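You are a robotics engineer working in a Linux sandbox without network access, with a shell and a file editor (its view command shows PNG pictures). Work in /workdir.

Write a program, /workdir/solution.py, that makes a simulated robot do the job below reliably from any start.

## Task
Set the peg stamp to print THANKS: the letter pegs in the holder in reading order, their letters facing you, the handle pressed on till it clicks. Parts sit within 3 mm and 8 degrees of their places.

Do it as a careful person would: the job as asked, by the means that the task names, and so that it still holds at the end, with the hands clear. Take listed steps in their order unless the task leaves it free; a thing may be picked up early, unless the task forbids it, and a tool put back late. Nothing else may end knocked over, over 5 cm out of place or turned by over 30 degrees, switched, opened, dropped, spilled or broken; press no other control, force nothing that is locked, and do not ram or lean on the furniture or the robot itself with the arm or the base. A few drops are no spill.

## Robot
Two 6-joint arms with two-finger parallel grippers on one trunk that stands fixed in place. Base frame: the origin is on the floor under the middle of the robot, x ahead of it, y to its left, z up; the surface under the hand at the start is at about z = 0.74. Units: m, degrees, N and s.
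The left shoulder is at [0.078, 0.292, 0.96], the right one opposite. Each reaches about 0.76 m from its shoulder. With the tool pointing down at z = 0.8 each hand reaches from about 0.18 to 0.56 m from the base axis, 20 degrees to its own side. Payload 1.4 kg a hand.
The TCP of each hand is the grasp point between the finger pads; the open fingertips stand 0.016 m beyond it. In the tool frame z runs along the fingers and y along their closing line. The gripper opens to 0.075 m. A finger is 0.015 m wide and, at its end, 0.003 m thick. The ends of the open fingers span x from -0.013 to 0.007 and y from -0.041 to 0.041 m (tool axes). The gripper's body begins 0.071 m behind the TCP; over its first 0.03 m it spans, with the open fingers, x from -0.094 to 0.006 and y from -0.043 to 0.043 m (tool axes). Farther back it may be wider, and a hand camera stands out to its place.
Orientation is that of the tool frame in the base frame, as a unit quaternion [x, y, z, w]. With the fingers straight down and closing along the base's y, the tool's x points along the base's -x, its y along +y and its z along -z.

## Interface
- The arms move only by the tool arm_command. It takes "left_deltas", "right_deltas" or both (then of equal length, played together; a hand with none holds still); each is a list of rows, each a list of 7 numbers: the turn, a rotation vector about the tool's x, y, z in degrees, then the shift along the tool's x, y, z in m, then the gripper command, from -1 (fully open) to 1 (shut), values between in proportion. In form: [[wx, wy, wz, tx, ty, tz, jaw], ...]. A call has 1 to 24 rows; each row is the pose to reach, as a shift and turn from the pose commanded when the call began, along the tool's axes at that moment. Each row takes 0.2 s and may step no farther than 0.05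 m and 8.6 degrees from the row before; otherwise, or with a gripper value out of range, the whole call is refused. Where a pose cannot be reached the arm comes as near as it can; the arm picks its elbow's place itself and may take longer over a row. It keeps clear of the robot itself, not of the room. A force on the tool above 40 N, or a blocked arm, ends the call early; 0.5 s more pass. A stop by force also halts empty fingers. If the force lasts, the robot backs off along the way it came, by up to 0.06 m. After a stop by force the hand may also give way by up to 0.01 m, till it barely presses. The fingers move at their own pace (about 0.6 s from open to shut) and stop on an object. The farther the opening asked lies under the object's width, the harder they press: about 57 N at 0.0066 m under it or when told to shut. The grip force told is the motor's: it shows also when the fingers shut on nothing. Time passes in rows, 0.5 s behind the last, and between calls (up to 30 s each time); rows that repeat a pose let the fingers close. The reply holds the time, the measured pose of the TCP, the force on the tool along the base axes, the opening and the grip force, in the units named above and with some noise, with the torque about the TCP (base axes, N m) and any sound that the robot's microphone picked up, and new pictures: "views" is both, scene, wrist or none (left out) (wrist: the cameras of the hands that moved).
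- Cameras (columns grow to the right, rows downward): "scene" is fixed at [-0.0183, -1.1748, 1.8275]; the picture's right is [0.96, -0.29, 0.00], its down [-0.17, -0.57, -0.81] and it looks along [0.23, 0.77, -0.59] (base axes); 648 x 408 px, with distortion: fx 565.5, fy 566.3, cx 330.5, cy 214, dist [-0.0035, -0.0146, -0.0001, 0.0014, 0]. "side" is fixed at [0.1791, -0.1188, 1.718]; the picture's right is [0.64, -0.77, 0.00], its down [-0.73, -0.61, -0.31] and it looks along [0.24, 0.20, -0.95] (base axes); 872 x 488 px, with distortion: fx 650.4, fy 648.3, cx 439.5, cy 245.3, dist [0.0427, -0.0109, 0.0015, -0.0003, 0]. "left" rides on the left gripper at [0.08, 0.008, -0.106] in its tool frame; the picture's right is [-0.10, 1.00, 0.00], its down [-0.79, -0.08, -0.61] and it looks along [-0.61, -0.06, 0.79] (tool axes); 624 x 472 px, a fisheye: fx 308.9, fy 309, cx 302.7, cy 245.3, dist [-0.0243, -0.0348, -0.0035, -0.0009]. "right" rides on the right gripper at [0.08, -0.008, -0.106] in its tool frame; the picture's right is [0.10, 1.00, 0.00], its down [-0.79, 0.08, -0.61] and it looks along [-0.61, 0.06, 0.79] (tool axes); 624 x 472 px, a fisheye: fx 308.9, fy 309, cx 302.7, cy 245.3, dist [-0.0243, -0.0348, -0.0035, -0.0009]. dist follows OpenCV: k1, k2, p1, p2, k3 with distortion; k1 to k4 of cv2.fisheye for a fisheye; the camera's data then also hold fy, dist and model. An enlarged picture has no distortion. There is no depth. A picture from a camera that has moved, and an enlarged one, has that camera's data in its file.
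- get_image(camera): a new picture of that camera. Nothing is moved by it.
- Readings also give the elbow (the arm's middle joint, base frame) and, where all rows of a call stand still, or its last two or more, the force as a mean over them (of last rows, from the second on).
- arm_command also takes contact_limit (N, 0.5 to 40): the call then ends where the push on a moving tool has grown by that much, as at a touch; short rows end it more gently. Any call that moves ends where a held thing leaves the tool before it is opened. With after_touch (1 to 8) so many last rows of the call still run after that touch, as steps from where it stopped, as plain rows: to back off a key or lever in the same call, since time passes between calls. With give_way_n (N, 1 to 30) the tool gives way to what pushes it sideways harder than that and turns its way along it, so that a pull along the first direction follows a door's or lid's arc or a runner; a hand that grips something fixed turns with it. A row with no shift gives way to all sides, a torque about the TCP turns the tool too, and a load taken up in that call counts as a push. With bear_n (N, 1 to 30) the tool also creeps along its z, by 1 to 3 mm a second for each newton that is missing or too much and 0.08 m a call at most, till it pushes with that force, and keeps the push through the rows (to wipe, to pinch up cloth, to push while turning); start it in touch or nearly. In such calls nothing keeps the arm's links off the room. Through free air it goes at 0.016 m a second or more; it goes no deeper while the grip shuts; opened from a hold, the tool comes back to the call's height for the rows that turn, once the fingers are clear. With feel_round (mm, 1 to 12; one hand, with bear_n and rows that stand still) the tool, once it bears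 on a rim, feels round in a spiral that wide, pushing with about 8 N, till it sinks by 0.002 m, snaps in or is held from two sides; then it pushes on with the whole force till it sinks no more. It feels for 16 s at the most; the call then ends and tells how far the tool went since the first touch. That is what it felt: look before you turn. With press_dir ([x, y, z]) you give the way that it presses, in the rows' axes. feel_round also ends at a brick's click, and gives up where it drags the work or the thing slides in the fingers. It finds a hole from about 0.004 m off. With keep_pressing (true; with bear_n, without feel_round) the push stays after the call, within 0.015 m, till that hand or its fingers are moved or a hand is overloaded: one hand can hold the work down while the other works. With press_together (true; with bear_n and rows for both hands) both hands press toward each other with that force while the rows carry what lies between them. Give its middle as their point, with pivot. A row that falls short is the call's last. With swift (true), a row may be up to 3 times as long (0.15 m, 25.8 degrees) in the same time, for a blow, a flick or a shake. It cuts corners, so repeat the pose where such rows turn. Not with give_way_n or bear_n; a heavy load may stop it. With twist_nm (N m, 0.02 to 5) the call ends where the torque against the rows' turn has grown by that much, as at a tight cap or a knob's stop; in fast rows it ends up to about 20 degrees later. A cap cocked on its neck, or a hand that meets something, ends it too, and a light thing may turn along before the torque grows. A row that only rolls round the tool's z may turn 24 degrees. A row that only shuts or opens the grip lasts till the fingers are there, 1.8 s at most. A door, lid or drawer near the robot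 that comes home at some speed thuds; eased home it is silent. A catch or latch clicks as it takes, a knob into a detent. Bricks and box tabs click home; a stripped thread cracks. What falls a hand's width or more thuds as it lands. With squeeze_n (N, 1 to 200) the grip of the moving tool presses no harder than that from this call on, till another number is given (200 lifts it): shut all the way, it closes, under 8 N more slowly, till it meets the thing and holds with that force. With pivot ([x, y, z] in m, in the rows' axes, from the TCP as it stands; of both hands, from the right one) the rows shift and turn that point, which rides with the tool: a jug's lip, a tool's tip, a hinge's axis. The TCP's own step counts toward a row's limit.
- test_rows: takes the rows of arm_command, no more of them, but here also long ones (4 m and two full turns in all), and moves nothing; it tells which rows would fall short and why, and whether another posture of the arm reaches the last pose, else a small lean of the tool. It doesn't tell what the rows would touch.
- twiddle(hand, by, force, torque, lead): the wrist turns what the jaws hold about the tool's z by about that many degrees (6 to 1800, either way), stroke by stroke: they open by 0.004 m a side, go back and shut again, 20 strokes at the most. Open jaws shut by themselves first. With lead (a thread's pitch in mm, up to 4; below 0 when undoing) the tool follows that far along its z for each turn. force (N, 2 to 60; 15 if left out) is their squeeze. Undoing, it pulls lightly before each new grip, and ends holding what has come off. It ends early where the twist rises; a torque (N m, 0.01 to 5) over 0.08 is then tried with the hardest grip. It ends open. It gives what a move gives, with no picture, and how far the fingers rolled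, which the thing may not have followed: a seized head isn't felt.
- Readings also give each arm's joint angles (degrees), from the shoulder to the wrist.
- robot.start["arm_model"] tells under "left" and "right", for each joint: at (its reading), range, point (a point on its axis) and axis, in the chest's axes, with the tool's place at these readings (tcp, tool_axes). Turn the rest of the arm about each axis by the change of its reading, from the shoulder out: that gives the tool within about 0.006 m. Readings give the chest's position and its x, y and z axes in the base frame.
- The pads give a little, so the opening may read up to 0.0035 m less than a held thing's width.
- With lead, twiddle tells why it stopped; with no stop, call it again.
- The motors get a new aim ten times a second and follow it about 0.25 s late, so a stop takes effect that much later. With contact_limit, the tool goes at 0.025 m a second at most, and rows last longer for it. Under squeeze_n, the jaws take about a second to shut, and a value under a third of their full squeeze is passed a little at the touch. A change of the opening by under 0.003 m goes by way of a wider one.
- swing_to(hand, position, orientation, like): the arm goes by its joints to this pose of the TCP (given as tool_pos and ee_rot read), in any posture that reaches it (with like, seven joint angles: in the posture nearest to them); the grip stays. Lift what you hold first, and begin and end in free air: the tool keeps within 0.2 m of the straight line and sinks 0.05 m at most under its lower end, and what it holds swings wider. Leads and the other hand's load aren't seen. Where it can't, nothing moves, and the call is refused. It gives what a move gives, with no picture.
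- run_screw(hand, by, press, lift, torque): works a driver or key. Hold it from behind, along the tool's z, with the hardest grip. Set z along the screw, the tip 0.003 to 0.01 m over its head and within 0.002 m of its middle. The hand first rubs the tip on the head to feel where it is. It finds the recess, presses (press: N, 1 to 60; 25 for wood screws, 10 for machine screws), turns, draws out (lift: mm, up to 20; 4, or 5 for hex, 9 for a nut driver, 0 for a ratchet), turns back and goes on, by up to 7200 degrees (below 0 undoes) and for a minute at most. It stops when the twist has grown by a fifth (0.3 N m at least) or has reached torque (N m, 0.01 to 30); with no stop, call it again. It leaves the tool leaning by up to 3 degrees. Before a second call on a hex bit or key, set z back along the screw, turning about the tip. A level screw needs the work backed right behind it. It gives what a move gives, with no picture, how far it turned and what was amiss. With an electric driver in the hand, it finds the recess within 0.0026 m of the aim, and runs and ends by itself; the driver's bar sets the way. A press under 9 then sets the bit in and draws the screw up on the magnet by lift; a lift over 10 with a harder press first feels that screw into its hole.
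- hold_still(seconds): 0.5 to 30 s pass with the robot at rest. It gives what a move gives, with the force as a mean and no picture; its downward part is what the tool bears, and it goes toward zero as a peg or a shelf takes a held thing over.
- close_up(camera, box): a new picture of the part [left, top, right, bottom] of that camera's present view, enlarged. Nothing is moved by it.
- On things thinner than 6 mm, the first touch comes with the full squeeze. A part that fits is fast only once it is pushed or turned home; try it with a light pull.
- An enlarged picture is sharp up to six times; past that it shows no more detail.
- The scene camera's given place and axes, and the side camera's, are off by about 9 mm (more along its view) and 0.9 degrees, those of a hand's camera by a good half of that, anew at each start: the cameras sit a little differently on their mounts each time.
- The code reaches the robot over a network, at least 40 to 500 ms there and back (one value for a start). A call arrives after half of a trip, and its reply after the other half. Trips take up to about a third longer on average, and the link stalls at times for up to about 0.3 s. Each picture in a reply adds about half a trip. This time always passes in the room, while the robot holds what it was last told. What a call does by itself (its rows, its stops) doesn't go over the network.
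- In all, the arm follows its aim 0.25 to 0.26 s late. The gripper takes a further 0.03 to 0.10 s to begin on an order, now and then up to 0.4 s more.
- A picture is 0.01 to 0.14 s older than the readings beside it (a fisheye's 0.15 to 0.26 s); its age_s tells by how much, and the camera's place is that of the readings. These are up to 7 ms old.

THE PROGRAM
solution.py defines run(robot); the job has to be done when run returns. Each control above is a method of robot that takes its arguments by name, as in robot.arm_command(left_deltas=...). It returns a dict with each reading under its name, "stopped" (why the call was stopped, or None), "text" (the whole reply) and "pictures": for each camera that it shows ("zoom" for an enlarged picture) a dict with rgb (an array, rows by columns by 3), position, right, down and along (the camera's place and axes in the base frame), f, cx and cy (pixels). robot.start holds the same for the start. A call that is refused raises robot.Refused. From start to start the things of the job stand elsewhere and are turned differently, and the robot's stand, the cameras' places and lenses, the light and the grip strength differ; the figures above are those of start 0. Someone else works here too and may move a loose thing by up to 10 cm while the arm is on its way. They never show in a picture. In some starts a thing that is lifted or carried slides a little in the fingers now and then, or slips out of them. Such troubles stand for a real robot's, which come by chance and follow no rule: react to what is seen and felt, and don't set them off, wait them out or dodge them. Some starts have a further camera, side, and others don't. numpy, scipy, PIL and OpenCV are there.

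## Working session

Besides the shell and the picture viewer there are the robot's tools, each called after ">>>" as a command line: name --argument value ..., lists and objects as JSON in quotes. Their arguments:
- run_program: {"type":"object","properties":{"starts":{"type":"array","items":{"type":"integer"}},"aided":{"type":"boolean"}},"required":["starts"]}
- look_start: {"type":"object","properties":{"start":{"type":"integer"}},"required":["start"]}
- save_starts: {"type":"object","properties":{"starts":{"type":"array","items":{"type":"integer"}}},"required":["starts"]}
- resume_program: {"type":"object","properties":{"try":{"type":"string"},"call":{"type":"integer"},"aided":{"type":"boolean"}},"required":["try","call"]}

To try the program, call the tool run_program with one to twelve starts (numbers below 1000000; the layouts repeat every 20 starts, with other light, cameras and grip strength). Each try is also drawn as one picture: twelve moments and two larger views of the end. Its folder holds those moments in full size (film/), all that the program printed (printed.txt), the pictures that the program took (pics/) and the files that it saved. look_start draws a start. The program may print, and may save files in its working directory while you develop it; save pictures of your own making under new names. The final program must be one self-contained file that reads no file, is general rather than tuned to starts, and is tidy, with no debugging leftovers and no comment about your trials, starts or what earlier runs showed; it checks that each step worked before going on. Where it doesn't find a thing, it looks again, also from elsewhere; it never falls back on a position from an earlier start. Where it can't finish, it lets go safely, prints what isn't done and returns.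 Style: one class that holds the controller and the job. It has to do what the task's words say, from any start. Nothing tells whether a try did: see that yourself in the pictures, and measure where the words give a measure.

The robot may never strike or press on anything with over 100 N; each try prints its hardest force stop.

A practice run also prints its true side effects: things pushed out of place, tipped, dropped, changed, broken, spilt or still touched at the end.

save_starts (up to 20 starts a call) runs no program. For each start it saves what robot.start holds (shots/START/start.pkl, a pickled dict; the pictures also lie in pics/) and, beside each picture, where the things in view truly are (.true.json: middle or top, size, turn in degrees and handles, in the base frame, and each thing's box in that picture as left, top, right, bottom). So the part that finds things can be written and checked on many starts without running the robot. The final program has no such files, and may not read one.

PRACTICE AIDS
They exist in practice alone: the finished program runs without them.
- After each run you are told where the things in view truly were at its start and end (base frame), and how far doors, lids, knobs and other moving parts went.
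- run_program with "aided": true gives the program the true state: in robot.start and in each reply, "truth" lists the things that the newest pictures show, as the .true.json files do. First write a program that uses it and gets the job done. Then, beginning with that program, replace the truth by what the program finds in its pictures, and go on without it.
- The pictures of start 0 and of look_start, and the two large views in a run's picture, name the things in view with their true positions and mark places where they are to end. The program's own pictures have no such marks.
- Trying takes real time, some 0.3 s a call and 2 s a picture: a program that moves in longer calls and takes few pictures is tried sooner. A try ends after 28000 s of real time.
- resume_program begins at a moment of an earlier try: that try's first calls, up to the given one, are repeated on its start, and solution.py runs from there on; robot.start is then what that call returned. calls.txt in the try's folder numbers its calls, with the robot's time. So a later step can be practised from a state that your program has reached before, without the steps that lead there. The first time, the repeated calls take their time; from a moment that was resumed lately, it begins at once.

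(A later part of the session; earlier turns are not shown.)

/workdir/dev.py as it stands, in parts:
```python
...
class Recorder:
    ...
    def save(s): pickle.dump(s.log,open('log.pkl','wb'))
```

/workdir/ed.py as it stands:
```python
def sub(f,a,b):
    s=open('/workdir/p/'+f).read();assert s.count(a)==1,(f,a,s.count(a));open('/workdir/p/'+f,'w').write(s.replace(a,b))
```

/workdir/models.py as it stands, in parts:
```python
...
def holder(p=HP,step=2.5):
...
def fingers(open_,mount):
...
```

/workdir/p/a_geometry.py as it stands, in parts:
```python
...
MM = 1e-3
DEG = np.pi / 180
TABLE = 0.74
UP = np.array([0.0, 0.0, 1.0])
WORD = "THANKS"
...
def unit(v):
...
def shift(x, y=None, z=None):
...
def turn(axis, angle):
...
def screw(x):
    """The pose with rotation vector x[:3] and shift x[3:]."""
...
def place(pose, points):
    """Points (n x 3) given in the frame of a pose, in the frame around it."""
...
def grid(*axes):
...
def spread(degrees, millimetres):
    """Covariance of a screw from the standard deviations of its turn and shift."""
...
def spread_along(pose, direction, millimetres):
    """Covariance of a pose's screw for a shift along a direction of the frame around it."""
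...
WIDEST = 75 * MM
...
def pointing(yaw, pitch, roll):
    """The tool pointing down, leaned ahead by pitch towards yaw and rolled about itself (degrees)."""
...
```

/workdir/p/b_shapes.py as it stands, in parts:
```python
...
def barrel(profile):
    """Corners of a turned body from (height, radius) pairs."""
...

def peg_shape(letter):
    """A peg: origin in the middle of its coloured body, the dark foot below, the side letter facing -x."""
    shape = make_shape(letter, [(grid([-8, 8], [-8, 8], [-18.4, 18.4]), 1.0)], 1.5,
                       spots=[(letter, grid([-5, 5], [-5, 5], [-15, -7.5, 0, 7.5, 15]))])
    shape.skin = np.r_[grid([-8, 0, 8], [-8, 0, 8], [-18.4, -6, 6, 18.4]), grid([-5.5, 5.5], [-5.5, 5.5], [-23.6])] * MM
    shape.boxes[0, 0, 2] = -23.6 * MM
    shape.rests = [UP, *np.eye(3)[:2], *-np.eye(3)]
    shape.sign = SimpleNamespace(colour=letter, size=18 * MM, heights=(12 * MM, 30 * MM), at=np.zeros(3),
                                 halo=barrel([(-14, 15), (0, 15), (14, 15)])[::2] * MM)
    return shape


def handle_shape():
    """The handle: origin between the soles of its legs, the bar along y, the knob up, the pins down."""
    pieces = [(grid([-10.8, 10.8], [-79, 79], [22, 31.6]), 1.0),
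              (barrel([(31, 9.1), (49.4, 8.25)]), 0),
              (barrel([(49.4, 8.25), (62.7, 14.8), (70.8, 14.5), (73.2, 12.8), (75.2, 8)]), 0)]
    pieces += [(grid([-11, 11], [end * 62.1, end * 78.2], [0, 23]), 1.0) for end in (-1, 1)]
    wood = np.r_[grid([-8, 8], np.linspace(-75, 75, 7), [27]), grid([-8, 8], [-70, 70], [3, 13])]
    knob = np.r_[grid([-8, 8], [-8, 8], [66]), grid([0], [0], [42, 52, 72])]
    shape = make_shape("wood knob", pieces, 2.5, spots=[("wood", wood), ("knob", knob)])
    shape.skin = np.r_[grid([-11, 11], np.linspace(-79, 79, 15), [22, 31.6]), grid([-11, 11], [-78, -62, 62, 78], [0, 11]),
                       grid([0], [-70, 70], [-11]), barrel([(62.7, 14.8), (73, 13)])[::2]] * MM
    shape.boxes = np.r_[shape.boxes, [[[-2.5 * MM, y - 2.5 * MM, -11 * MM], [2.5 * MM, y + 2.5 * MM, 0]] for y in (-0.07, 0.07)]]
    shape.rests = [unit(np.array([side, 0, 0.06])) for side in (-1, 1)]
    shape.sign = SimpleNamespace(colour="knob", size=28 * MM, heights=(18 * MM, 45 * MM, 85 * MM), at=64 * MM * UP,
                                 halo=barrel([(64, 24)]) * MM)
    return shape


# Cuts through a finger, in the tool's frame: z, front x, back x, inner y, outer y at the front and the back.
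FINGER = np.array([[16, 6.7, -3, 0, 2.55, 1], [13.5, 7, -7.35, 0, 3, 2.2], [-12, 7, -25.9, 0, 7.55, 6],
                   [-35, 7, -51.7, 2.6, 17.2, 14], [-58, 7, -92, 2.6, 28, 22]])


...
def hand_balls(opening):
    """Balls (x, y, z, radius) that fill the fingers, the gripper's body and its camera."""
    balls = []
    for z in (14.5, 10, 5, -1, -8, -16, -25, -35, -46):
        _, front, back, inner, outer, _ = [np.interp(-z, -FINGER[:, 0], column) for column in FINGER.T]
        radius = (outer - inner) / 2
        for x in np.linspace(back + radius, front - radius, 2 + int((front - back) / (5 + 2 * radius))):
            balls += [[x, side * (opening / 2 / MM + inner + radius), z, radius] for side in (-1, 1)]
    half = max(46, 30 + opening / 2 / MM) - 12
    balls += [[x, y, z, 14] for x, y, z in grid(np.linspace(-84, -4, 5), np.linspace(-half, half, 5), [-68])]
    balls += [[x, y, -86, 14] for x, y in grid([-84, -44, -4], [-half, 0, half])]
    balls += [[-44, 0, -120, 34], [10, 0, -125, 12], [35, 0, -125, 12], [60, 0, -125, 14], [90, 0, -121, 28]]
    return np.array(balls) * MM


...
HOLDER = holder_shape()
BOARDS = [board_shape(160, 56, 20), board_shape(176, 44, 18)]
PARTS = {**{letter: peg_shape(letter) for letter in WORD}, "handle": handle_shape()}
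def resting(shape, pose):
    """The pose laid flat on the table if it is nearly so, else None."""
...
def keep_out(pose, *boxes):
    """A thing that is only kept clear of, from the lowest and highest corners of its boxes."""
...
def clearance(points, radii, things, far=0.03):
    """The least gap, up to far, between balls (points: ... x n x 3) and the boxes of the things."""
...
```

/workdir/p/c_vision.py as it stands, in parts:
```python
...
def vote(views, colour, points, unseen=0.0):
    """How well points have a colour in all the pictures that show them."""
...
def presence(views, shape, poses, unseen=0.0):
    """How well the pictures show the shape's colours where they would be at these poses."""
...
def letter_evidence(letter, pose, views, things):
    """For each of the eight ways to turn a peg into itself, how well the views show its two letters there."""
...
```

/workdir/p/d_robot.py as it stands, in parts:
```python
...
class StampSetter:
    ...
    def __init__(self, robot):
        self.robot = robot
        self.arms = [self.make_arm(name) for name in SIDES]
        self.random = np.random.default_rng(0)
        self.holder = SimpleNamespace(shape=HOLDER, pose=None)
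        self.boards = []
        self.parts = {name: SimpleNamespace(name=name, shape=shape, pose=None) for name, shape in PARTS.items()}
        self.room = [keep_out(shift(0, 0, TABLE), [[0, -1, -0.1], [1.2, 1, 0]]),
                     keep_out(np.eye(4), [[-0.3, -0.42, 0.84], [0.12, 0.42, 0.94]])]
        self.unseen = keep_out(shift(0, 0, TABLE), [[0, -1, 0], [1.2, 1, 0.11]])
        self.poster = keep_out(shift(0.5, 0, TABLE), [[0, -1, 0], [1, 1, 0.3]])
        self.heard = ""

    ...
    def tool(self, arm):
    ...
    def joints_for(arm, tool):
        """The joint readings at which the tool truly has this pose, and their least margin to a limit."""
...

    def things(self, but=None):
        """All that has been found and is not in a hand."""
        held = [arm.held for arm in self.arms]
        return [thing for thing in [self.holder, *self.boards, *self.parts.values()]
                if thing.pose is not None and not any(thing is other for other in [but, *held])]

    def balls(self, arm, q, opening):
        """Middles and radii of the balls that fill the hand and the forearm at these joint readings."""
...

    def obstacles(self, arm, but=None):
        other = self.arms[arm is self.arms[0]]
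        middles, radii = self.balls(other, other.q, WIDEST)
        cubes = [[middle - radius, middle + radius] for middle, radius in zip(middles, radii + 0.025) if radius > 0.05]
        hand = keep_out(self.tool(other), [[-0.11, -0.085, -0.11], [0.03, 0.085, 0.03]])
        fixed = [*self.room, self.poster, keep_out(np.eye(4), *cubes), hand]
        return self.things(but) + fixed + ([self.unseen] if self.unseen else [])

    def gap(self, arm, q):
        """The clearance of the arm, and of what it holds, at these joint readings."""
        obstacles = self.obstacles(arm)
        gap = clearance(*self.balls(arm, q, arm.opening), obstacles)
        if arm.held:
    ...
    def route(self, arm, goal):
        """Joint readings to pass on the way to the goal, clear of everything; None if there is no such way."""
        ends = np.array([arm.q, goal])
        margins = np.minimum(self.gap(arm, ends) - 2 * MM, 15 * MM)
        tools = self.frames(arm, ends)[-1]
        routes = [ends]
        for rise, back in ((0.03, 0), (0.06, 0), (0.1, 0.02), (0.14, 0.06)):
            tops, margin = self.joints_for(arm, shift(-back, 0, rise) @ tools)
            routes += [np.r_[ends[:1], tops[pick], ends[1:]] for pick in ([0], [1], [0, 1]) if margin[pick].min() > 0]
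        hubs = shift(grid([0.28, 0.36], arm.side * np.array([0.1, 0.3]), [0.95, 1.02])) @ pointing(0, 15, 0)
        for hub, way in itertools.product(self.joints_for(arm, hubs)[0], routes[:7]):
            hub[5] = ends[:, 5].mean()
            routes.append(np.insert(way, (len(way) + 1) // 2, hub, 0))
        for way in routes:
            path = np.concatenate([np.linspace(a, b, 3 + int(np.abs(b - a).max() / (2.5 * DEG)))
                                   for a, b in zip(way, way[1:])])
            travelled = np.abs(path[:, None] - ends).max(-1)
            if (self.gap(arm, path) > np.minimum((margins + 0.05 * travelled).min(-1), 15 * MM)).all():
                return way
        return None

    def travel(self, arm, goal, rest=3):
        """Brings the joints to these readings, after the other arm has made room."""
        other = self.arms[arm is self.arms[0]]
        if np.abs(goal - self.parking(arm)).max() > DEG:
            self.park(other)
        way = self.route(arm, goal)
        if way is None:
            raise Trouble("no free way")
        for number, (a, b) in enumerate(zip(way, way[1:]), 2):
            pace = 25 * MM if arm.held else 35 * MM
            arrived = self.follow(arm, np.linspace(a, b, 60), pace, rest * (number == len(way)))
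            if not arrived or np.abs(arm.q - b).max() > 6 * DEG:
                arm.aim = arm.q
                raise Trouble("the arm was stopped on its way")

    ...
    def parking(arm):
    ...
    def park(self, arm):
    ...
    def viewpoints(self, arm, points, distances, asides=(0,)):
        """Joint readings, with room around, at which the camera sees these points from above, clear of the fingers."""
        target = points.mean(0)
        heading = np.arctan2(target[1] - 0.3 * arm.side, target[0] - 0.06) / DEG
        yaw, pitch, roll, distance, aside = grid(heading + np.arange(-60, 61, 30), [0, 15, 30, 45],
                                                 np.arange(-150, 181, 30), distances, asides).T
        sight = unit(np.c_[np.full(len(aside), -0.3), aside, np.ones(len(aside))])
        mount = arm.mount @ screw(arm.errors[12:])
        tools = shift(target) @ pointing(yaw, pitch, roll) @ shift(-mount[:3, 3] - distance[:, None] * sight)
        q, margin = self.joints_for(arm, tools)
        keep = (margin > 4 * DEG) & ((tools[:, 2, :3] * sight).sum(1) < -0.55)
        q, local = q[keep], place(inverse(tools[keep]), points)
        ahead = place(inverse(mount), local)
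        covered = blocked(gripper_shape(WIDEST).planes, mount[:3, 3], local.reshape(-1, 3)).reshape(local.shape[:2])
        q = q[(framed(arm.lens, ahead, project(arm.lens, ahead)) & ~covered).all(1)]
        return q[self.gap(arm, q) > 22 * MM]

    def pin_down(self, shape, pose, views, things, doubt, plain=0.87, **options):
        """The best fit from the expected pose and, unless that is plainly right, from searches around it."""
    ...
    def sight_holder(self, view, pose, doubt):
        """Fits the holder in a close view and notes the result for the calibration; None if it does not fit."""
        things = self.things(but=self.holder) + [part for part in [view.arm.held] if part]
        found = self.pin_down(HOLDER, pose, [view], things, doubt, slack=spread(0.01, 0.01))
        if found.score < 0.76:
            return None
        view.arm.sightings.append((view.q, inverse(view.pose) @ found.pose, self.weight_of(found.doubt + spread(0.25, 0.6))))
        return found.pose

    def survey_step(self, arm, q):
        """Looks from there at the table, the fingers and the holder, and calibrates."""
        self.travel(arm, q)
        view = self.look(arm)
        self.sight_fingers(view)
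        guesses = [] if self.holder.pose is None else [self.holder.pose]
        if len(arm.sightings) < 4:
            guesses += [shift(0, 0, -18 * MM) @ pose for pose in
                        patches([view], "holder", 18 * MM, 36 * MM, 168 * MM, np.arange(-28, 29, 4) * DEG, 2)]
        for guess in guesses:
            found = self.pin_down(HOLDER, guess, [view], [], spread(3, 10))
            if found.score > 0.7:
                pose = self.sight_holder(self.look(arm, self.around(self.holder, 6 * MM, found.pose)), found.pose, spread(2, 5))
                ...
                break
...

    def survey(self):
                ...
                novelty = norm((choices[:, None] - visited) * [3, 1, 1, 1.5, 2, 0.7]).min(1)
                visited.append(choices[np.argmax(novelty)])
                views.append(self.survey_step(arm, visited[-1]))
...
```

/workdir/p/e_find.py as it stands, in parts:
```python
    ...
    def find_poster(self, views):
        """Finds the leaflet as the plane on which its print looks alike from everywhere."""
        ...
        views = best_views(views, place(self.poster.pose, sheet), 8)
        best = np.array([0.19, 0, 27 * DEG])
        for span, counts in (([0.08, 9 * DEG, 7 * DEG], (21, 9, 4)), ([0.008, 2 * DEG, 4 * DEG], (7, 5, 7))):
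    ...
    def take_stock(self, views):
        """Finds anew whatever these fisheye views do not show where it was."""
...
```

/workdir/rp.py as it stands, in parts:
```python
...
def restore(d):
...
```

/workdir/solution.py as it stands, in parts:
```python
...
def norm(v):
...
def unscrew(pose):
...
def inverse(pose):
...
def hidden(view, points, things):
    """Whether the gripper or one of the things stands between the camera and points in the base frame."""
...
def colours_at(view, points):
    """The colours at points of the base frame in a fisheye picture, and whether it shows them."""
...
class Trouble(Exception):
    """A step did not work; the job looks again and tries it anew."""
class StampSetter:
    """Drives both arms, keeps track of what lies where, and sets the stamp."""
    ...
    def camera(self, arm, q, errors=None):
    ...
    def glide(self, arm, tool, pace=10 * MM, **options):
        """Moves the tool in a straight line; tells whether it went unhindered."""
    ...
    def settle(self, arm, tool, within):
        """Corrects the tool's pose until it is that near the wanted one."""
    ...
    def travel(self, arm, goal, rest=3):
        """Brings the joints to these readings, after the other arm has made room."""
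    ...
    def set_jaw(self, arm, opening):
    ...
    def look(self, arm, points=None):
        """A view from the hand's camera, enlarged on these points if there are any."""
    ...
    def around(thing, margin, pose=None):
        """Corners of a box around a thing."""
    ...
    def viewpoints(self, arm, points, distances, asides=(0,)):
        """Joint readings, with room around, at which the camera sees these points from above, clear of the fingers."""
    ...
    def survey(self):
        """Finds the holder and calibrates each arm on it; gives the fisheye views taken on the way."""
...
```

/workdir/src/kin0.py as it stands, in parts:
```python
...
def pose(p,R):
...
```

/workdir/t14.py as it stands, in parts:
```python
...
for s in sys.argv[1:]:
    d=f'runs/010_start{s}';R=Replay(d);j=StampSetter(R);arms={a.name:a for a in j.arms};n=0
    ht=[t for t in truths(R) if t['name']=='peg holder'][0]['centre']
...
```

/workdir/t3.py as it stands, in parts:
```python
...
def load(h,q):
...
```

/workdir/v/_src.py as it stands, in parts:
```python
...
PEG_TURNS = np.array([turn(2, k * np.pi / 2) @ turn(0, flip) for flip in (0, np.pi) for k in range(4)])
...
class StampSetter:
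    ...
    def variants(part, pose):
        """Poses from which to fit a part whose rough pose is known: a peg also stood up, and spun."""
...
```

```bash
cd /workdir && python - <<'E'
from ed import sub
# ---- shapes: grasps and seats
sub('b_shapes.py','''def peg_shape(letter):''','''def grasps_at(point, pad, width, play, spins, leans, cost=0.0, frame=np.eye(4)):
    """Grasps that put a spot of the pads on a point, spun about the frame's z and leaned about the closing line."""
    return [SimpleNamespace(pose=shift(np.array(point) * MM) @ frame @ pointing(spin, lean, 0) @ shift(np.array(pad) * -MM),
                            width=width * MM, opening=(width + play) * MM, cost=cost + min(abs(lean) / 60, 1) ** 2)
            for spin in spins for lean in leans]


def peg_shape(letter):''')
sub('b_shapes.py','''                                 halo=barrel([(-14, 15), (0, 15), (14, 15)])[::2] * MM)
''','''                                 halo=barrel([(-14, 15), (0, 15), (14, 15)])[::2] * MM)
    shape.seats = shift(0, (50 - 20 * WORD.index(letter)) * MM, 29.6 * MM)[None]
    shape.hover, shape.mouth, shape.release = 52 * MM, 21 * MM, 11 * MM
    shape.grasps = []
    for spins, cost in (((-90, 90), 0), ((0, 180), 0.5)):
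        shape.grasps += grasps_at([0, 0, 14.4], [0, 0, 10], 16, 12, spins, range(-30, 31, 10), cost)
        shape.grasps += grasps_at([0, 0, 9.4], [1, 0, 13], 16, 12, spins, (-54, -48, -42, -36, 40, 48, 56, 64, 90), cost)
''')
sub('b_shapes.py','''                                 halo=barrel([(64, 24)]) * MM)
''','''                                 halo=barrel([(64, 24)]) * MM)
    shape.seats = shift(0, 0, 28 * MM) @ turn(2, np.array([0, np.pi]))
    shape.hover, shape.mouth, shape.release = 45 * MM, 15 * MM, 0
    shape.grasps = grasps_at([0, 0, 66.5], [-1, 0, 7], 29.4, 16, (-20, 0, 20, 160, 180, 200), range(-135, 136, 15))
    shape.grasps += grasps_at([0, 0, 66.5], [-1, 0, 7], 29.4, 16, (-120, -90, -60, 60, 90, 120), range(-30, 31, 15))
    for y, face in itertools.product((-33, 33), (-90, 90)):
        shape.grasps += grasps_at([0, y, 26.8], [0, 0, 11], 9.6, 14, (-90, 90), (-20, 0, 20, 40), 1.5, turn(1, face * DEG))
''')
sub('b_shapes.py','''    balls += [[x, y, z, 14] for''','''    balls += [[x, y, z, 16] for''')
# ---- robot
sub('d_robot.py','''    def obstacles(self, arm, but=None):
        other = self.arms[arm is self.arms[0]]
        middles, radii = self.balls(other, other.q, WIDEST)
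        cubes = [[middle - radius, middle + radius] for middle, radius in zip(middles, radii + 0.025) if radius > 0.05]
        hand = keep_out(self.tool(other), [[-0.11, -0.085, -0.11], [0.03, 0.085, 0.03]])
        fixed = [*self.room, self.poster, keep_out(np.eye(4), *cubes), hand]
        return self.things(but) + fixed + ([self.unseen] if self.unseen else [])

    def gap(self, arm, q):
        """The clearance of the arm, and of what it holds, at these joint readings."""
        obstacles = self.obstacles(arm)
''','''    def obstacles(self, but=None):
        return [*self.things(but), *self.room, self.poster, *self.unseen]

    def bulk(self, arm):
        """An arm as obstacles for the other."""
        middles, radii = self.balls(arm, arm.q, WIDEST)
        cubes = [[middle - radius, middle + radius] for middle, radius in zip(middles, radii + 0.025) if radius > 0.05]
        return [keep_out(np.eye(4), *cubes), keep_out(self.tool(arm), [[-0.11, -0.085, -0.11], [0.03, 0.085, 0.03]])]

    def gap(self, arm, q, obstacles):
        """The clearance of the arm, and of what it holds, at these joint readings."""
''')
sub('d_robot.py','self.unseen = keep_out(shift(0, 0, TABLE), [[0, -1, 0], [1.2, 1, 0.11]])','self.unseen = [keep_out(shift(0, 0, TABLE), [[0, -1, 0], [1.2, 1, 0.11]])]')
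sub('d_robot.py','''        ends = np.array([arm.q, goal])
        margins = np.minimum(self.gap(arm, ends) - 2 * MM, 15 * MM)''','''        ends, obstacles = np.array([arm.q, goal]), self.obstacles() + self.bulk(self.other(arm))
        margins = np.minimum(self.gap(arm, ends, obstacles) - 2 * MM, 15 * MM)''')
sub('d_robot.py','if (self.gap(arm, path) >','if (self.gap(arm, path, obstacles) >')
sub('d_robot.py','''        other = self.arms[arm is self.arms[0]]
        if np.abs(goal - self.parking(arm)).max() > DEG:
            self.park(other)''','''        if np.abs(goal - self.parking(arm)).max() > DEG:
            self.park(self.other(arm))''')
sub('d_robot.py','''    def things(self, but=None):''','''    def other(self, arm):
        return self.arms[arm is self.arms[0]]

    def things(self, but=None):''')
sub('d_robot.py','return q[self.gap(arm, q) > 22 * MM]','return q[self.gap(arm, q, self.obstacles()) > 22 * MM]')
sub('d_robot.py','SimpleNamespace(name=name, shape=shape, pose=None) for name, shape in PARTS.items()}','SimpleNamespace(name=name, shape=shape, pose=None, seated=False, lost=False, failures=0)\n                      for name, shape in PARTS.items()}')
sub('d_robot.py','''        found = self.pin_down(HOLDER, pose, [view], things, doubt, slack=spread(0.01, 0.01))
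        if found.score < 0.76:''','''        found = self.pin_down(HOLDER, pose, [view], things, doubt, slack=spread(0.01, 0.01))
        if found.score < 0.74:''')
sub('d_robot.py','''            found = self.pin_down(HOLDER, guess, [view], [], spread(3, 10))
            if found.score > 0.7:''','''            depth = spread_along(guess, guess[:3, 3] - view.pose[:3, 3], 22 / (1 + len(arm.sightings)))
            found = self.pin_down(HOLDER, guess, [view], [], spread(3, 8) + depth)
            if found.score > 0.62 and found.coloured > 0.42:''')
sub('d_robot.py','''                visited.append(choices[np.argmax(novelty)])''','''                visited.append(choices[np.argmax(novelty)])''')
sub('e_find.py','best = np.array([0.19, 0, 27 * DEG])','best = np.array([0.19, 0, 30 * DEG])')
E
cat > p/f_plan.py <<'E'
    # ------------------------------------------------------------ planning

    def map_table(self, views):
        """Marks, every centimetre, where the table around the holder is plain and well within its edges."""
        points = place(self.holder.pose, grid(np.arange(-30, 31), np.arange(-30, 31), [0]) * 0.01)
        plain = (vote(views, "table", points) > 0.4).reshape(61, 61)
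        self.plain = ndimage.binary_erosion(ndimage.binary_closing(plain, iterations=3), iterations=2)

    def stops(self, part, count):
        """Poses in which a part can be put down in front of the holder, with room around it."""
        shape, draws = part.shape, 20 * count
        rests = np.array(shape.rests + shape.rests[:1] * 3)[self.random.integers(len(shape.rests) + 3, size=draws)]
        tips = unit(np.cross(rests + [1e-6, 0, 0], UP)) * np.arccos(rests[:, 2:])
        x, y, yaw = self.random.uniform([-0.19, -0.24, -np.pi], [0, 0.24, np.pi], (draws, 3)).T
        poses = shift(x, y, 0) @ turn(2, yaw) @ screw(np.c_[tips, 0 * tips])
        skin = place(poses, shape.skin)
        cells = np.clip(np.round(skin[..., :2] / 0.01).astype(int) + 30, 0, 60)
        keep = self.plain[cells[..., 0], cells[..., 1]].all(1) & (skin[..., 0].min(1) > -0.195)
        poses = self.holder.pose @ shift(0, 0, -skin[keep, :, 2].min(1)) @ poses[keep]
        return poses[clearance(place(poses, shape.skin), 0, self.things(but=part)) > 18 * MM][:count]

    @staticmethod
    def backed_off(tools, way=45 * MM):
        """Poses of the tool moved upwards, at a right angle to its closing line."""
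        closing = tools[..., :3, 1]
        return shift(way * unit(UP - closing * closing[..., 2:])) @ tools

    def costs(self, arm, part, poses, grasps):
        """How awkward it is to hold the part at each pose by each grasp; infinite where that cannot be done."""
        tools = poses[:, None] @ np.array([grasp.pose for grasp in grasps])
        q, margin = self.joints_for(arm, np.array([tools, self.backed_off(tools)]))
        margin, gap, obstacles = margin.min(0), np.zeros(tools.shape[:2]), self.obstacles(but=part)
        possible = (margin > 2 * DEG) & (tools[..., 2, 2] < -0.2) & (np.abs(tools[..., 2, 1]) < 0.45)
        for opening in {grasp.opening for grasp in grasps}:
            some = possible & [grasp.opening == opening for grasp in grasps]
            gap[some] = clearance(*self.balls(arm, q[:, some], opening), obstacles, 10 * MM).min(0)
        cost = 3 * (1 - gap / (10 * MM)) ** 3 + 2 * np.maximum(1 - margin / (14 * DEG), 0) ** 2 + 1 + tools[..., 2, 2]
        return np.where(gap > MM, cost + [grasp.cost for grasp in grasps], np.inf)

    def seats(self, part, rise, holder=None):
        """The part's poses in its place, raised by that much."""
        return (self.holder.pose if holder is None else holder) @ shift(0, 0, rise) @ part.shape.seats

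    def plan(self, part, aside=False):
        """The arm and grasp with which the easiest chain of moves to the part's place begins.

        The part keeps the poses at which that move may end, each with the cost of the rest of the chain.
        With aside, the part is first put down somewhere else.
        """
        grasps, seats = part.shape.grasps, self.seats(part, part.shape.release)
        for count, enough in ((12, 5), (150, 16), (400, 99)):
            poses = np.r_[seats, self.stops(part, count)]
            costs = np.concatenate([self.costs(arm, part, np.r_[part.pose[None], poses], grasps) for arm in self.arms], 1)
            values = np.where(np.arange(len(poses)) < len(seats), 0, np.inf)
            for _ in range(3):
                onward = (costs[1:] + values[:, None]).min(0)
                values = np.minimum(values, (costs[1:] + onward).min(1) + 4)
            values[:len(seats)] += 999 * aside
            totals = costs[0] + (costs[1:] + values[:, None]).min(0)
            if totals.min() < enough:
                part.stops, part.values = poses, np.minimum(values, 500)
                best = int(totals.argmin())
                return self.arms[best // len(grasps)], grasps[best % len(grasps)]
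        return None, None

E
cat > t15.py <<'E'
exec(open('rp.py').read())
def desc(j,p):
    t=time.time();arm,g=j.plan(p)
    if arm is None: return 'NONE %.1fs'%(time.time()-t)
    c0=j.costs(arm,p,p.pose[None],[g])[0,0];c=j.costs(arm,p,p.stops,[g])[:,0];k=(c+p.values).argmin()
    pit=lambda T:np.degrees(np.arccos(-T[2,2]))
    return '%s g%d pit%.0f/%.0f c%.1f+%.1f+%.1f n%d %.1fs'%(arm.name[0],p.shape.grasps.index(g) if 0 else [x is g for x in p.shape.grasps].index(True),pit(p.pose@g.pose),pit(p.stops[k]@g.pose),c0,c[k],p.values[k],len(p.stops),time.time()-t)
for s in sys.argv[1:]:
    d=f'runs/010_start{s}';R,j,views,c=restore(d)
    if os.path.exists(d+'/stock.pkl'): 
        P,B,j.poster=pickle.load(open(d+'/stock.pkl','rb'))
        for n in P: j.parts[n].pose=P[n]
        j.boards=[SimpleNamespace(shape=BOARDS[k],pose=p) for k,p in B]
    else:
        j.find_poster(views);j.take_stock(views)
        pickle.dump(({n:p.pose for n,p in j.parts.items()},[(int(b.shape is BOARDS[1]),b.pose) for b in j.boards],j.poster),open(d+'/stock.pkl','wb'))
    j.unseen=[];j.map_table(views);print('start',s,j.plain.sum(),len(j.boards))
    for n,p in j.parts.items():
        if n!='handle' and p.pose[2,2]<-.9: p.pose=resting(p.shape,p.pose@turn(0,np.pi)) if resting(p.shape,p.pose@turn(0,np.pi)) is not None else p.pose@turn(0,np.pi)
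        print('   ',n,p.pose[:3,3],p.pose[2,2].round(2),desc(j,p));p.pose=j.seats(p,0)[0]
E
(python t15.py 0 2 3 4 7 > v/c1.txt 2>&1 & python t15.py 10 13 14 19 > v/c2.txt 2>&1; wait); cat v/c1.txt v/c2.txt
```

```text
/workdir/t15.py:6: RuntimeWarning: invalid value encountered in arccos
  pit=lambda T:np.degrees(np.arccos(-T[2,2]))
start 0 1847 3
    T [0.38 0.13 0.76] 1.0 l g3 pit0/0 c0.0+0.0+0.0 n13 0.2s
    H [ 0.27 -0.05  0.76] 1.0 l g3 pit0/0 c0.0+0.0+0.0 n13 0.2s
    A [0.3  0.09 0.76] 1.0 r g11 pit10/10 c0.0+0.0+0.0 n13 0.2s
    N [0.32 0.26 0.76] 1.0 l g3 pit0/0 c0.0+0.1+0.0 n13 0.2s
    K [ 0.59 -0.07  0.76] 1.0 r g38 pit30/30 c0.9+0.9+4.1 n151 1.3s
    S [ 0.49 -0.07  0.76] 1.0 r g10 pit0/0 c0.0+0.0+0.0 n13 0.2s
    handle [0.51 0.06 0.75] 1.0 l g48 pit15/15 c0.1+0.1+0.0 n13 0.3s
start 2 2018 3
    T [0.39 0.19 0.76] 1.0 l g36 pit10/10 c0.5+0.5+0.0 n13 0.2s
    H [ 0.56 -0.33  0.76] 1.0 r g4 pit10/10 c0.0+0.0+4.0 n13 0.2s
    A [ 0.47 -0.31  0.76] -0.28 NONE 5.6s
    N [ 0.26 -0.13  0.76] 1.0 r g10 pit0/0 c0.0+0.0+0.0 n13 0.2s
    K [0.32 0.   0.76] 1.0 r g10 pitnan/0 c-0.0+0.0+0.0 n13 0.3s
    S [ 0.33 -0.1   0.76] 1.0 r g10 pit0/0 c0.0+0.0+0.0 n13 0.3s
    handle [0.52 0.1  0.75] 0.06 l g149 pit3/3 c1.6+1.6+6.9 n152 3.8s
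start 3 1904 3
    T [0.32 0.06 0.76] 1.0 l g3 pit0/0 c0.0+0.0+0.0 n13 0.2s
    H [0.39 0.06 0.76] 1.0 l g3 pit0/0 c0.0+0.0+0.0 n13 0.2s
    A [0.64 0.05 0.76] 1.0 l g28 pit48/48 c1.0+1.0+4.1 n151 1.3s
    N [0.44 0.07 0.76] 1.0 r g13 pit30/30 c0.4+0.4+0.0 n13 0.2s
    K [0.35 0.19 0.76] 1.0 l g8 pit20/20 c0.2+1.1+0.0 n13 0.1s
    S [0.65 0.17 0.76] 1.0 l g18 pit40/40 c0.7+0.7+0.0 n13 0.2s
    handle [ 0.49 -0.16  0.76] -0.05 r g32 pit33/60 c2.3+1.5+0.0 n14 0.3s
start 4 1551 3
    T [0.61 0.32 0.76] 1.0 l g37 pit20/20 c0.7+0.7+0.0 n13 0.2s
    H [ 0.38 -0.17  0.76] 1.0 l g6 pit30/30 c0.4+0.4+0.0 n13 0.2s
    A [ 0.53 -0.18  0.76] 1.0 r g27 pit40/40 c0.8+0.7+0.0 n13 0.2s
    N [0.44 0.07 0.76] 1.0 l g5 pit20/20 c0.2+0.2+0.0 n13 0.1s
    K [ 0.39 -0.09  0.76] 1.0 l g11 pit10/10 c0.0+0.0+4.4 n13 0.2s
    S [0.58 0.19 0.76] 1.0 l g12 pit20/20 c0.2+0.2+4.8 n151 1.4s
    handle [0.65 0.03 0.75] 0.31 NONE 9.6s
start 7 1809 3
    T [ 0.48 -0.01  0.76] 1.0 l g9 pit10/10 c0.2+0.0+0.0 n13 0.2s
    H [0.26 0.08 0.76] 1.0 l g10 pit0/0 c0.1+0.0+0.0 n13 0.2s
    A [0.27 0.12 0.76] 1.0 l g10 pit0/0 c0.0+0.1+0.0 n13 0.1s
    N [0.55 0.29 0.76] 1.0 l g3 pit0/0 c0.0+0.0+0.0 n13 0.1s
    K [0.31 0.04 0.76] 1.0 l g9 pit10/10 c0.0+0.3+0.0 n13 0.2s
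    S [0.33 0.11 0.76] 1.0 l g3 pit0/0 c0.0+0.0+0.0 n13 0.2s
    handle [0.54 0.15 0.75] 0.58 NONE 12.6s
/workdir/t15.py:6: RuntimeWarning: invalid value encountered in arccos
  pit=lambda T:np.degrees(np.arccos(-T[2,2]))
start 10 1838 3
    T [0.26 0.23 0.76] 1.0 l g9 pit10/10 c0.0+0.2+0.0 n13 0.3s
    H [ 0.55 -0.17  0.76] 1.0 r g12 pit20/20 c1.8+0.2+0.0 n13 0.2s
    A [0.34 0.05 0.76] 1.0 r g12 pit20/20 c0.2+0.2+0.0 n13 0.1s
    N [0.35 0.35 0.76] 1.0 l g3 pit0/0 c0.0+0.0+0.0 n13 0.2s
    K [0.46 0.18 0.76] 1.0 l g3 pit0/0 c0.0+0.0+0.0 n13 0.1s
    S [0.34 0.17 0.76] 1.0 r g12 pit20/20 c0.2+0.2+0.0 n13 0.2s
    handle [ 0.51 -0.01  0.75] 0.06 r g153 pit3/3 c1.7+1.6+7.0 n150 3.5s
start 13 1651 3
    T [0.54 0.23 0.76] 1.0 l g11 pit10/10 c0.0+0.1+0.0 n13 0.1s
    H [0.45 0.14 0.76] 1.0 l g10 pit0/0 c0.0+0.0+0.0 n13 0.1s
    A [0.46 0.03 0.76] 1.0 l g4 pit10/10 c0.0+0.0+0.0 n13 0.1s
    N [0.41 0.14 0.76] 1.0 l g4 pit10/10 c0.0+0.1+0.0 n13 0.1s
    K [ 0.67 -0.04  0.76] 1.0 NONE 4.4s
    S [0.5  0.38 0.76] 1.0 l g10 pit0/0 c0.0+0.5+0.0 n13 0.2s
    handle [0.64 0.1  0.77] -0.09 NONE 8.1s
start 14 1697 3
    T [ 0.36 -0.    0.76] 1.0 l g3 pit0/0 c0.0+0.1+0.0 n13 0.2s
    H [0.43 0.08 0.76] 1.0 l g10 pitnan/0 c-0.0+0.7+0.0 n13 0.3s
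    A [0.4  0.16 0.76] 1.0 l g9 pit10/10 c0.0+0.6+0.0 n13 0.2s
    N [0.37 0.24 0.76] 1.0 l g8 pit20/20 c0.2+0.7+0.0 n13 0.2s
    K [0.35 0.16 0.76] 1.0 l g5 pit20/20 c0.2+0.2+0.0 n13 0.2s
    S [0.46 0.14 0.76] 1.0 l g5 pit20/20 c0.4+0.7+0.0 n13 0.1s
    handle [ 0.58 -0.03  0.77] -0.27 l g174 pit32/20 c3.1+2.0+6.9 n142 2.7s
start 19 1894 3
    T [0.46 0.13 0.76] 1.0 l g3 pitnan/0 c-0.0+0.0+0.0 n13 0.2s
    H [ 0.21 -0.1   0.76] 1.0 l g1 pit20/20 c0.2+1.4+0.0 n13 0.2s
    A [0.42 0.03 0.76] 1.0 l g3 pit0/0 c0.0+0.0+0.0 n13 0.2s
    N [0.43 0.28 0.76] 1.0 l g3 pit0/0 c0.0+0.0+0.0 n13 0.2s
    K [ 0.27 -0.1   0.76] 1.0 r g10 pit0/0 c0.0+0.0+0.0 n13 0.2s
    S [ 0.42 -0.03  0.76] 1.0 r g9 pit10/10 c0.2+0.1+0.0 n13 0.2s
    handle [0.32 0.04 0.75] 0.06 l g90 pit12/75 c1.3+1.7+0.0 n10 0.4s
```

```bash
cd /workdir && cat > p/g_handle.py <<'E'
    # ------------------------------------------------------------ measuring a part

    def face(self, part, earlier):
        """Brings a camera before the part, obliquely and from a side other than the earlier ones; gives its arm."""
        points, things, choices = self.around(part, 6 * MM), self.things(but=part), []
        for arm in self.arms:
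            q = self.viewpoints(arm, points, [0.2, 0.25, 0.31], [-0.3, 0, 0.3])
            sights = self.camera(arm, q)[:, :3, 3] - points.mean(0)
            cost = 0.3 * norm(q - arm.q) + 5 * norm(sights) + 4 * np.abs(unit(sights)[:, 2] - 0.76)
            cost -= 2 * np.abs(unit(sights) @ part.pose[:3, :2]).min(1) * (part.name in WORD)
            cost += sum(5 * np.maximum(0.7 - norm(unit(sights) - unit(eye - points.mean(0))), 0) for eye in earlier)
            for k in np.argsort(cost)[:25]:
                eye = SimpleNamespace(pose=self.camera(arm, q[k]), screens=[])
                choices.append((cost[k] + 6 * hidden(eye, place(part.pose, part.shape.skin), things).mean(), arm, q[k]))
        if not choices:
            raise Trouble(f"there is no place from which to see {part.name}")
        _, arm, q = min(choices, key=lambda choice: choice[0])
        self.travel(arm, q)
        return arm

    def notice_changes(self, view):
        """Marks the loose parts that a fisheye view should show and does not."""
        for part in self.parts.values():
            if part.pose is not None and part is not view.arm.held and not part.seated:
                spots = place(part.pose, np.concatenate([spots for _, spots in part.shape.spots]))
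                shown = colours_at(view, spots)[1] * ~hidden(view, spots, self.things(but=part))
                part.lost |= shown.mean() > 0.85 and presence([view], part.shape, part.pose) < 0.1

    def inspect(self, part):
        """Measures a loose part closely, and reads which way a peg's letters face."""
        shape, things, views = part.shape, self.things(but=part), []
        for _ in range(4):
            arm = self.face(part, [view.pose[:3, 3] for view in views])
            self.notice_changes(self.look(arm))
            if any(other.lost for other in self.parts.values()):
                raise Trouble("something is no longer where it was")
            views.append(self.look(arm, self.around(part, 14 * MM)))
            best = None
            for start in self.variants(part, part.pose):
                if best is None or best.score < 0.87:
                    found = self.pin_down(shape, start, views[-2:], things, spread(8, 5), slack=spread(0.4, 1.2))
                    best = found if best is None or found.score > best.score else best
            if best.score < 0.7:
                continue
            part.pose = best.pose
            if part.name in WORD:
                evidence = letter_evidence(part.name, best.pose, views[-2:], things)
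                part.pose = best.pose @ PEG_TURNS[evidence.argmax()]
                self.debug("letters", part.name, best.score, evidence)
                if np.diff(np.sort(evidence))[-1] < 0.5:
                    continue
            flat = resting(shape, part.pose)
            if flat is not None:
                part.pose = flat
            if flat is not None or len(views) > 1:
                return
        part.lost = True
        raise Trouble(f"{part.name} could not be measured")

    def sight_load(self, view):
        """Measures how the held part sits in the fingers."""
        arm, part, tool = view.arm, view.arm.held, view.screens[0].pose
        found = self.pin_down(part.shape, tool @ part.in_hand, [view], self.things(), spread(4, 2.5), 0.8, slack=spread(0.01, 0.01))
        if found.score < 0.65:
            found = self.pin_down(part.shape, tool @ part.in_hand, [view], self.things(), spread(12, 6), slack=spread(0.01, 0.01))
        self.debug("load", found, unscrew(inverse(part.in_hand) @ inverse(tool) @ found.pose))
        if found.score < 0.55:
            raise Trouble(f"{part.name} is not to be seen in the fingers")
        part.in_hand = inverse(tool) @ found.pose

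    def load_pose(self, arm):
        return self.tool(arm) @ arm.held.in_hand

    # ------------------------------------------------------------ picking up and putting down

    def pick(self, arm, part, grasp):
        """Takes the part by this grasp, looking at it again on the way down, and lifts it."""
        self.set_jaw(arm, grasp.opening)
        self.travel(arm, self.joints_for(arm, self.backed_off(part.pose @ grasp.pose))[0])
        for way in (18 * MM, 0):
            view = self.look(arm, self.around(part, 8 * MM))
            found = self.pin_down(part.shape, part.pose, [view], self.things(but=part), spread(2.5, 2.5), 0.8,
                                  slack=spread(0.01, 0.01))
            self.debug("pregrasp", found, unscrew(inverse(part.pose) @ found.pose))
            if found.score < 0.6:
                raise Trouble(f"{part.name} is no longer where it was")
            part.pose = found.pose
            if not self.glide(arm, self.backed_off(part.pose @ grasp.pose, way), contact_limit=15, rest=3):
                raise Trouble(f"the fingers met something on their way to {part.name}")
        self.settle(arm, part.pose @ grasp.pose, MM)
        self.set_jaw(arm, 0)
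        self.debug("grip", unscrew(inverse(part.pose @ grasp.pose) @ self.tool(arm)), arm.opening)
        if not -5 * MM < arm.opening - grasp.width < 3 * MM:
            self.set_jaw(arm, grasp.opening)
            raise Trouble(f"the fingers did not close well on {part.name}")
        arm.held, arm.grasp, part.in_hand = part, grasp, inverse(self.tool(arm)) @ part.pose
        self.glide(arm, shift(0, 0, 30 * MM) @ self.tool(arm), rest=3)

    def let_go(self, arm):
        """Opens the fingers and draws them clear."""
        part, arm.held.pose, arm.held = arm.held, self.load_pose(arm), None
        self.set_jaw(arm, arm.grasp.opening)
        self.glide(arm, self.backed_off(self.tool(arm)))

    def deliver(self, arm):
        """Carries the held part to its place, or to where it can be grasped anew."""
        part = arm.held
        self.sight_load(self.look(arm, self.around(part, 8 * MM, self.load_pose(arm))))
        grasp = SimpleNamespace(pose=inverse(part.in_hand), opening=arm.grasp.opening, cost=0)
        costs = self.costs(arm, part, part.stops, [grasp])[:, 0] + part.values
        best = int(costs.argmin())
        if np.isinf(costs[best]):
            raise Trouble(f"there is no place for {part.name}")
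        if best < len(part.shape.seats):
            return self.insert(arm, best)
        self.travel(arm, self.joints_for(arm, shift(0, 0, 25 * MM) @ part.stops[best] @ grasp.pose)[0])
        self.sight_load(self.look(arm, self.around(part, 8 * MM, self.load_pose(arm))))
        self.glide(arm, shift(0, 0, 6 * MM) @ part.stops[best] @ inverse(part.in_hand), contact_limit=15)
        self.glide(arm, shift(0, 0, -1.5 * MM) @ part.stops[best] @ inverse(part.in_hand), 3 * MM, contact_limit=8)
        self.let_go(arm)

    # ------------------------------------------------------------ setting the stamp

    def take_aim(self, arm, holder):
        """Sees the holder and the held part in one picture; gives the holder's pose as this arm reckons here."""
        part = arm.held
        part.pose = self.load_pose(arm)
        points = np.r_[self.around(part, 8 * MM), self.around(self.holder, 0, holder)]
        view = self.look(arm, points)
        self.sight_load(view)
        part.pose = self.load_pose(arm)
        found = self.pin_down(HOLDER, holder, [view], [*self.things(but=self.holder), part], spread(1, 2), 0.8,
                              slack=spread(0.01, 0.01))
        self.debug("holder", found, unscrew(inverse(holder) @ found.pose))
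        return found.pose

    def insert(self, arm, seat):
        """Steers the held part into its place by sight."""
        part, holder = arm.held, self.holder.pose

        def tool_at(rise):
            return self.seats(part, rise, holder)[seat] @ inverse(part.in_hand)

        self.travel(arm, self.joints_for(arm, tool_at(part.shape.hover))[0])
        for rise in (part.shape.hover - 15 * MM, part.shape.mouth, part.shape.mouth, part.shape.mouth):
            holder = self.take_aim(arm, holder)
            self.debug("off", unscrew(inverse(self.seats(part, 0, holder)[seat]) @ self.load_pose(arm)))
            self.glide(arm, tool_at(rise), 5 * MM, contact_limit=10, rest=3)
            self.settle(arm, tool_at(rise), 0.5 * MM)
            self.debug("settled", unscrew(inverse(self.seats(part, 0, holder)[seat]) @ self.load_pose(arm)), arm.force)
        self.glide(arm, tool_at(part.shape.release), 2 * MM, contact_limit=10, rest=3)
        self.debug("down", unscrew(inverse(self.seats(part, 0, holder)[seat]) @ self.load_pose(arm)), arm.force)
        holder = self.take_aim(arm, holder)
        self.debug("off", unscrew(inverse(self.seats(part, 0, holder)[seat]) @ self.load_pose(arm)))
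        self.let_go(arm)
        self.set_jaw(arm, WIDEST)
        view = self.look(arm, np.r_[self.around(part, 8 * MM), self.around(self.holder, 0, holder)])
        part.pose, part.seated = self.seats(part, 0)[seat], True

E
cat >> dev.py <<'E'
def fmt(a):
    if isinstance(a,SimpleNamespace): return 'score %.2f col %.2f seen %d sd %s'%(a.score,a.coloured,a.seen,fmt(np.sqrt(np.diag(a.doubt))))
    if isinstance(a,np.ndarray) and a.shape==(6,): return '[%.1f %.1f %.1f|%.1f %.1f %.1f]'%tuple(a/([DEG]*3+[MM]*3))
    if isinstance(a,float): return '%.4g'%a
    return str(a)
def debug(self,*a): print(len(self.robot.log)-1 if hasattr(self.robot,'take') else self.robot.i,*map(fmt,a))
StampSetter.debug=debug
def dump(j,name):
    keep=j.robot;j.robot=None;pickle.dump({k:v for k,v in vars(j).items()},open(name,'wb'));j.robot=keep
E
cat > e5.py <<'E'
def run(robot):
    r=Recorder(robot);j=StampSetter(r);t=time.process_time()
    try:
        views=j.survey();j.find_poster(views);j.take_stock(views);j.map_table(views);j.unseen=[]
        dump(j,'state.pkl');j.debug('surveyed',time.process_time()-t)
        for n in 'THA':
            p=j.parts[n];j.inspect(p);arm,g=j.plan(p);j.debug('plan',n,arm.name,unscrew(g.pose));j.pick(arm,p,g);j.deliver(arm)
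    except Exception: traceback.print_exc(file=sys.stdout)
    finally: r.save()
E
cat p/[a-z]_*.py dev.py e5.py > solution.py && python -c "import solution"
```

```text
(no output)
```

>>> run_program --starts '[0]' --aided true

```text
start 0: the program ran to its end; ended at 417 s after 224 calls; force stops 0; side effects: none; picture: runs/011_start0/film.png
truly, at the start (base frame, m): letter peg middle [0.378, 0.126, 0.761], turned -140.0 degrees; letter peg middle [0.269, -0.049, 0.761], turned 138.0 degrees; letter peg middle [0.29, 0.089, 0.761], turned -15.0 degrees; letter peg middle [0.315, 0.251, 0.761], turned -28.0 degrees; letter peg middle [0.584, -0.072, 0.761], turned -146.0 degrees; letter peg middle [0.479, -0.073, 0.761], turned 48.0 degrees; stamp handle middle [0.505, 0.052, 0.79], turned -107.0 degrees; peg holder middle [0.425, 0.015, 0.758], turned -90.0 degrees; letter rack middle [0.425, -0.17, 0.75], turned -90.0 degrees; letter rack middle [0.425, 0.2, 0.75], turned -90.0 degrees; handle rest middle [0.505, 0.052, 0.749], turned -107.0 degrees; pink postal box right inner wall middle [0.373, 0.418, 0.741], turned to 0.0 degrees (shut 90.0, open 0.0); pink postal box right wall top middle [0.373, 0.444, 0.741], turned to 0.0 degrees (shut 90.0, open 0.0); pink postal box right front ear middle [0.297, 0.474, 0.741], turned to -0.0 degrees (shut 90.0, open 0.0); pink postal box right outer wall middle [0.373, 0.47, 0.741], turned to 0.0 degrees (shut 90.0, open 0.0); dispenser rod middle [0.522, -0.441, 0.766], turned -57.0 degrees
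truly, at the end (base frame, m): letter peg middle [0.424, 0.066, 0.767], turned -89.0 degrees; letter peg middle [0.424, 0.046, 0.767], turned -90.0 degrees; letter peg middle [0.425, 0.026, 0.767], turned -90.0 degrees; letter peg middle [0.315, 0.251, 0.761], turned -28.0 degrees; letter peg middle [0.584, -0.072, 0.761], turned -146.0 degrees; letter peg middle [0.479, -0.073, 0.761], turned 48.0 degrees; stamp handle middle [0.505, 0.052, 0.79], turned -107.0 degrees; peg holder middle [0.425, 0.016, 0.758], turned -90.0 degrees; handle rest middle [0.505, 0.052, 0.749], turned -107.0 degrees; letter rack middle [0.425, 0.2, 0.75], turned -90.0 degrees; letter rack middle [0.425, -0.17, 0.75], turned -90.0 degrees; leaflet middle [0.72, 0.025, 0.873], turned -88.0 degrees; dispenser rod middle [0.522, -0.441, 0.766], turned -57.0 degrees; rod rest middle [0.55, -0.445, 0.753], turned -90.0 degrees; rod knob middle [0.576, -0.486, 0.764], turned 87.0 degrees; pink postal box right inner wall middle [0.373, 0.418, 0.741], turned to 0.0 degrees (shut 90.0, open 0.0)
truly, parts that move: pink postal box right inner wall turns from 90 (shut) to 0 (open) degrees: 0 at the start, 0 to 0 on the way, 0 at the end; pink postal box right wall top turns from 90 (shut) to 0 (open) degrees: 0 at the start, 0 to 0 on the way, 0 at the end; pink postal box right front ear turns from 90 (shut) to 0 (open) degrees: -0 at the start, -0 to -0 on the way, -0 at the end; pink postal box right outer wall turns from 90 (shut) to 0 (open) degrees: 0 at the start, 0 to 0 on the way, 0 at the end; pink postal box front wall turns from 90 (shut) to 0 (open) degrees: 0 at the start, 0 to 0 on the way, 0 at the end; pink postal box right back ear turns from 90 (shut) to 0 (open) degrees: 0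 at the start, 0 to 0 on the way, 0 at the end; pink postal box back wall turns from 90 (shut) to 0 (open) degrees: -0 at the start, -0 to -0 on the way, -0 at the end; pink postal box right lid wing turns from 90 (shut) to 0 (open) degrees: 0 at the start, 0 to 0 on the way, 0 at the end
91 col 0.89 seen 91 sd [0.4 0.3 0.5|0.1 0.3 0.6] [-0.0 0.3 0.1|0.2 -0.6 0.1]
186 grip [-0.3 0.1 0.3|1.4 1.4 -0.3] 0.0151
188 load score 0.90 col 0.85 seen 47 sd [0.5 0.5 1.1|0.1 0.4 0.7] [-0.1 1.4 -0.3|1.1 0.5 -0.2]
191 load score 0.94 col 0.93 seen 47 sd [0.7 0.6 1.2|0.1 0.6 1.0] [0.4 -0.7 -0.2|0.2 0.4 0.6]
191 holder score 0.98 col 0.81 seen 180 sd [0.1 0.2 0.0|0.1 0.0 0.2] [-0.2 0.0 -0.2|-0.4 0.3 -0.2]
191 off [0.6 -0.8 -0.2|-1.4 -0.6 53.1]
STOP 192 stopped in row 5 (left hand): the force on the tool changed by as much as was asked; the commanded pose now lies on the row's line, as far along as the tool got
197 settled [-0.0 -0.1 0.1|0.1 0.3 38.4] [-0.7  0.  -0.5]
198 load score 0.94 col 0.93 seen 49 sd [0.5 0.4 1.1|0.1 0.5 0.8] [-0.7 0.0 0.1|0.0 0.9 1.3]
198 holder score 0.98 col 0.80 seen 173 sd [0.1 0.3 0.0|0.1 0.0 0.2] [-0.0 0.3 0.1|0.4 0.3 -0.1]
198 off [-0.8 -0.4 0.0|-0.4 0.6 39.6]
STOP 199 stopped in row 2 (left hand): the force on the tool changed by as much as was asked; the commanded pose now lies on the row's line, as far along as the tool got
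204 settled [-0.0 -0.1 0.1|0.6 0.2 19.9] [-1.4  1.1 -0.4]
205 load score 0.85 col 0.88 seen 23 sd [1.1 0.8 1.7|0.2 0.7 0.8] [-0.5 0.6 0.4|0.1 0.7 1.1]
205 holder score 0.95 col 0.80 seen 170 sd [0.1 0.3 0.1|0.1 0.0 0.2] [0.0 0.3 -0.0|-0.3 -0.4 -0.0]
205 off [-0.7 0.1 0.5|1.0 0.9 20.7]
STOP 206 stopped in row 3 (left hand): the force on the tool changed by as much as was asked; the commanded pose now lies on the row's line, as far along as the tool got
211 settled [0.1 -0.2 0.0|0.8 -0.2 21.4] [ 1.1 -1.   0.4]
212 load score 0.80 col 0.91 seen 41 sd [1.0 0.5 1.5|0.2 0.6 0.8] [-0.0 -0.1 -0.1|0.0 0.2 0.3]
212 holder score 0.98 col 0.81 seen 163 sd [0.1 0.3 0.1|0.1 0.0 0.2] [-0.0 0.0 -0.1|-0.4 -0.1 0.1]
212 off [0.0 -0.3 -0.0|1.1 0.1 21.6]
STOP 213 stopped in row 2 (left hand): the force on the tool changed by as much as was asked; the commanded pose now lies on the row's line, as far along as the tool got
218 settled [0.0 0.0 0.1|0.5 0.6 21.1] [-0.4 -0.3 -0.4]
STOP 219 stopped in row 2 (left hand): the force on the tool changed by as much as was asked; the commanded pose now lies on the row's line, as far along as the tool got
219 down [0.2 0.2 0.1|-0.4 1.4 20.1] [-0.8  0.6  0.7]
220 load score 0.79 col 0.91 seen 34 sd [1.1 0.6 1.6|0.2 0.7 0.8] [-0.0 -0.4 -0.1|0.1 -0.0 -0.1]
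220 holder score 0.98 col 0.79 seen 171 sd [0.1 0.3 0.1|0.1 0.0 0.2] [0.0 0.0 0.1|0.2 0.4 -0.0]
220 off [0.0 -0.3 -0.1|-0.4 0.6 20.1]
```

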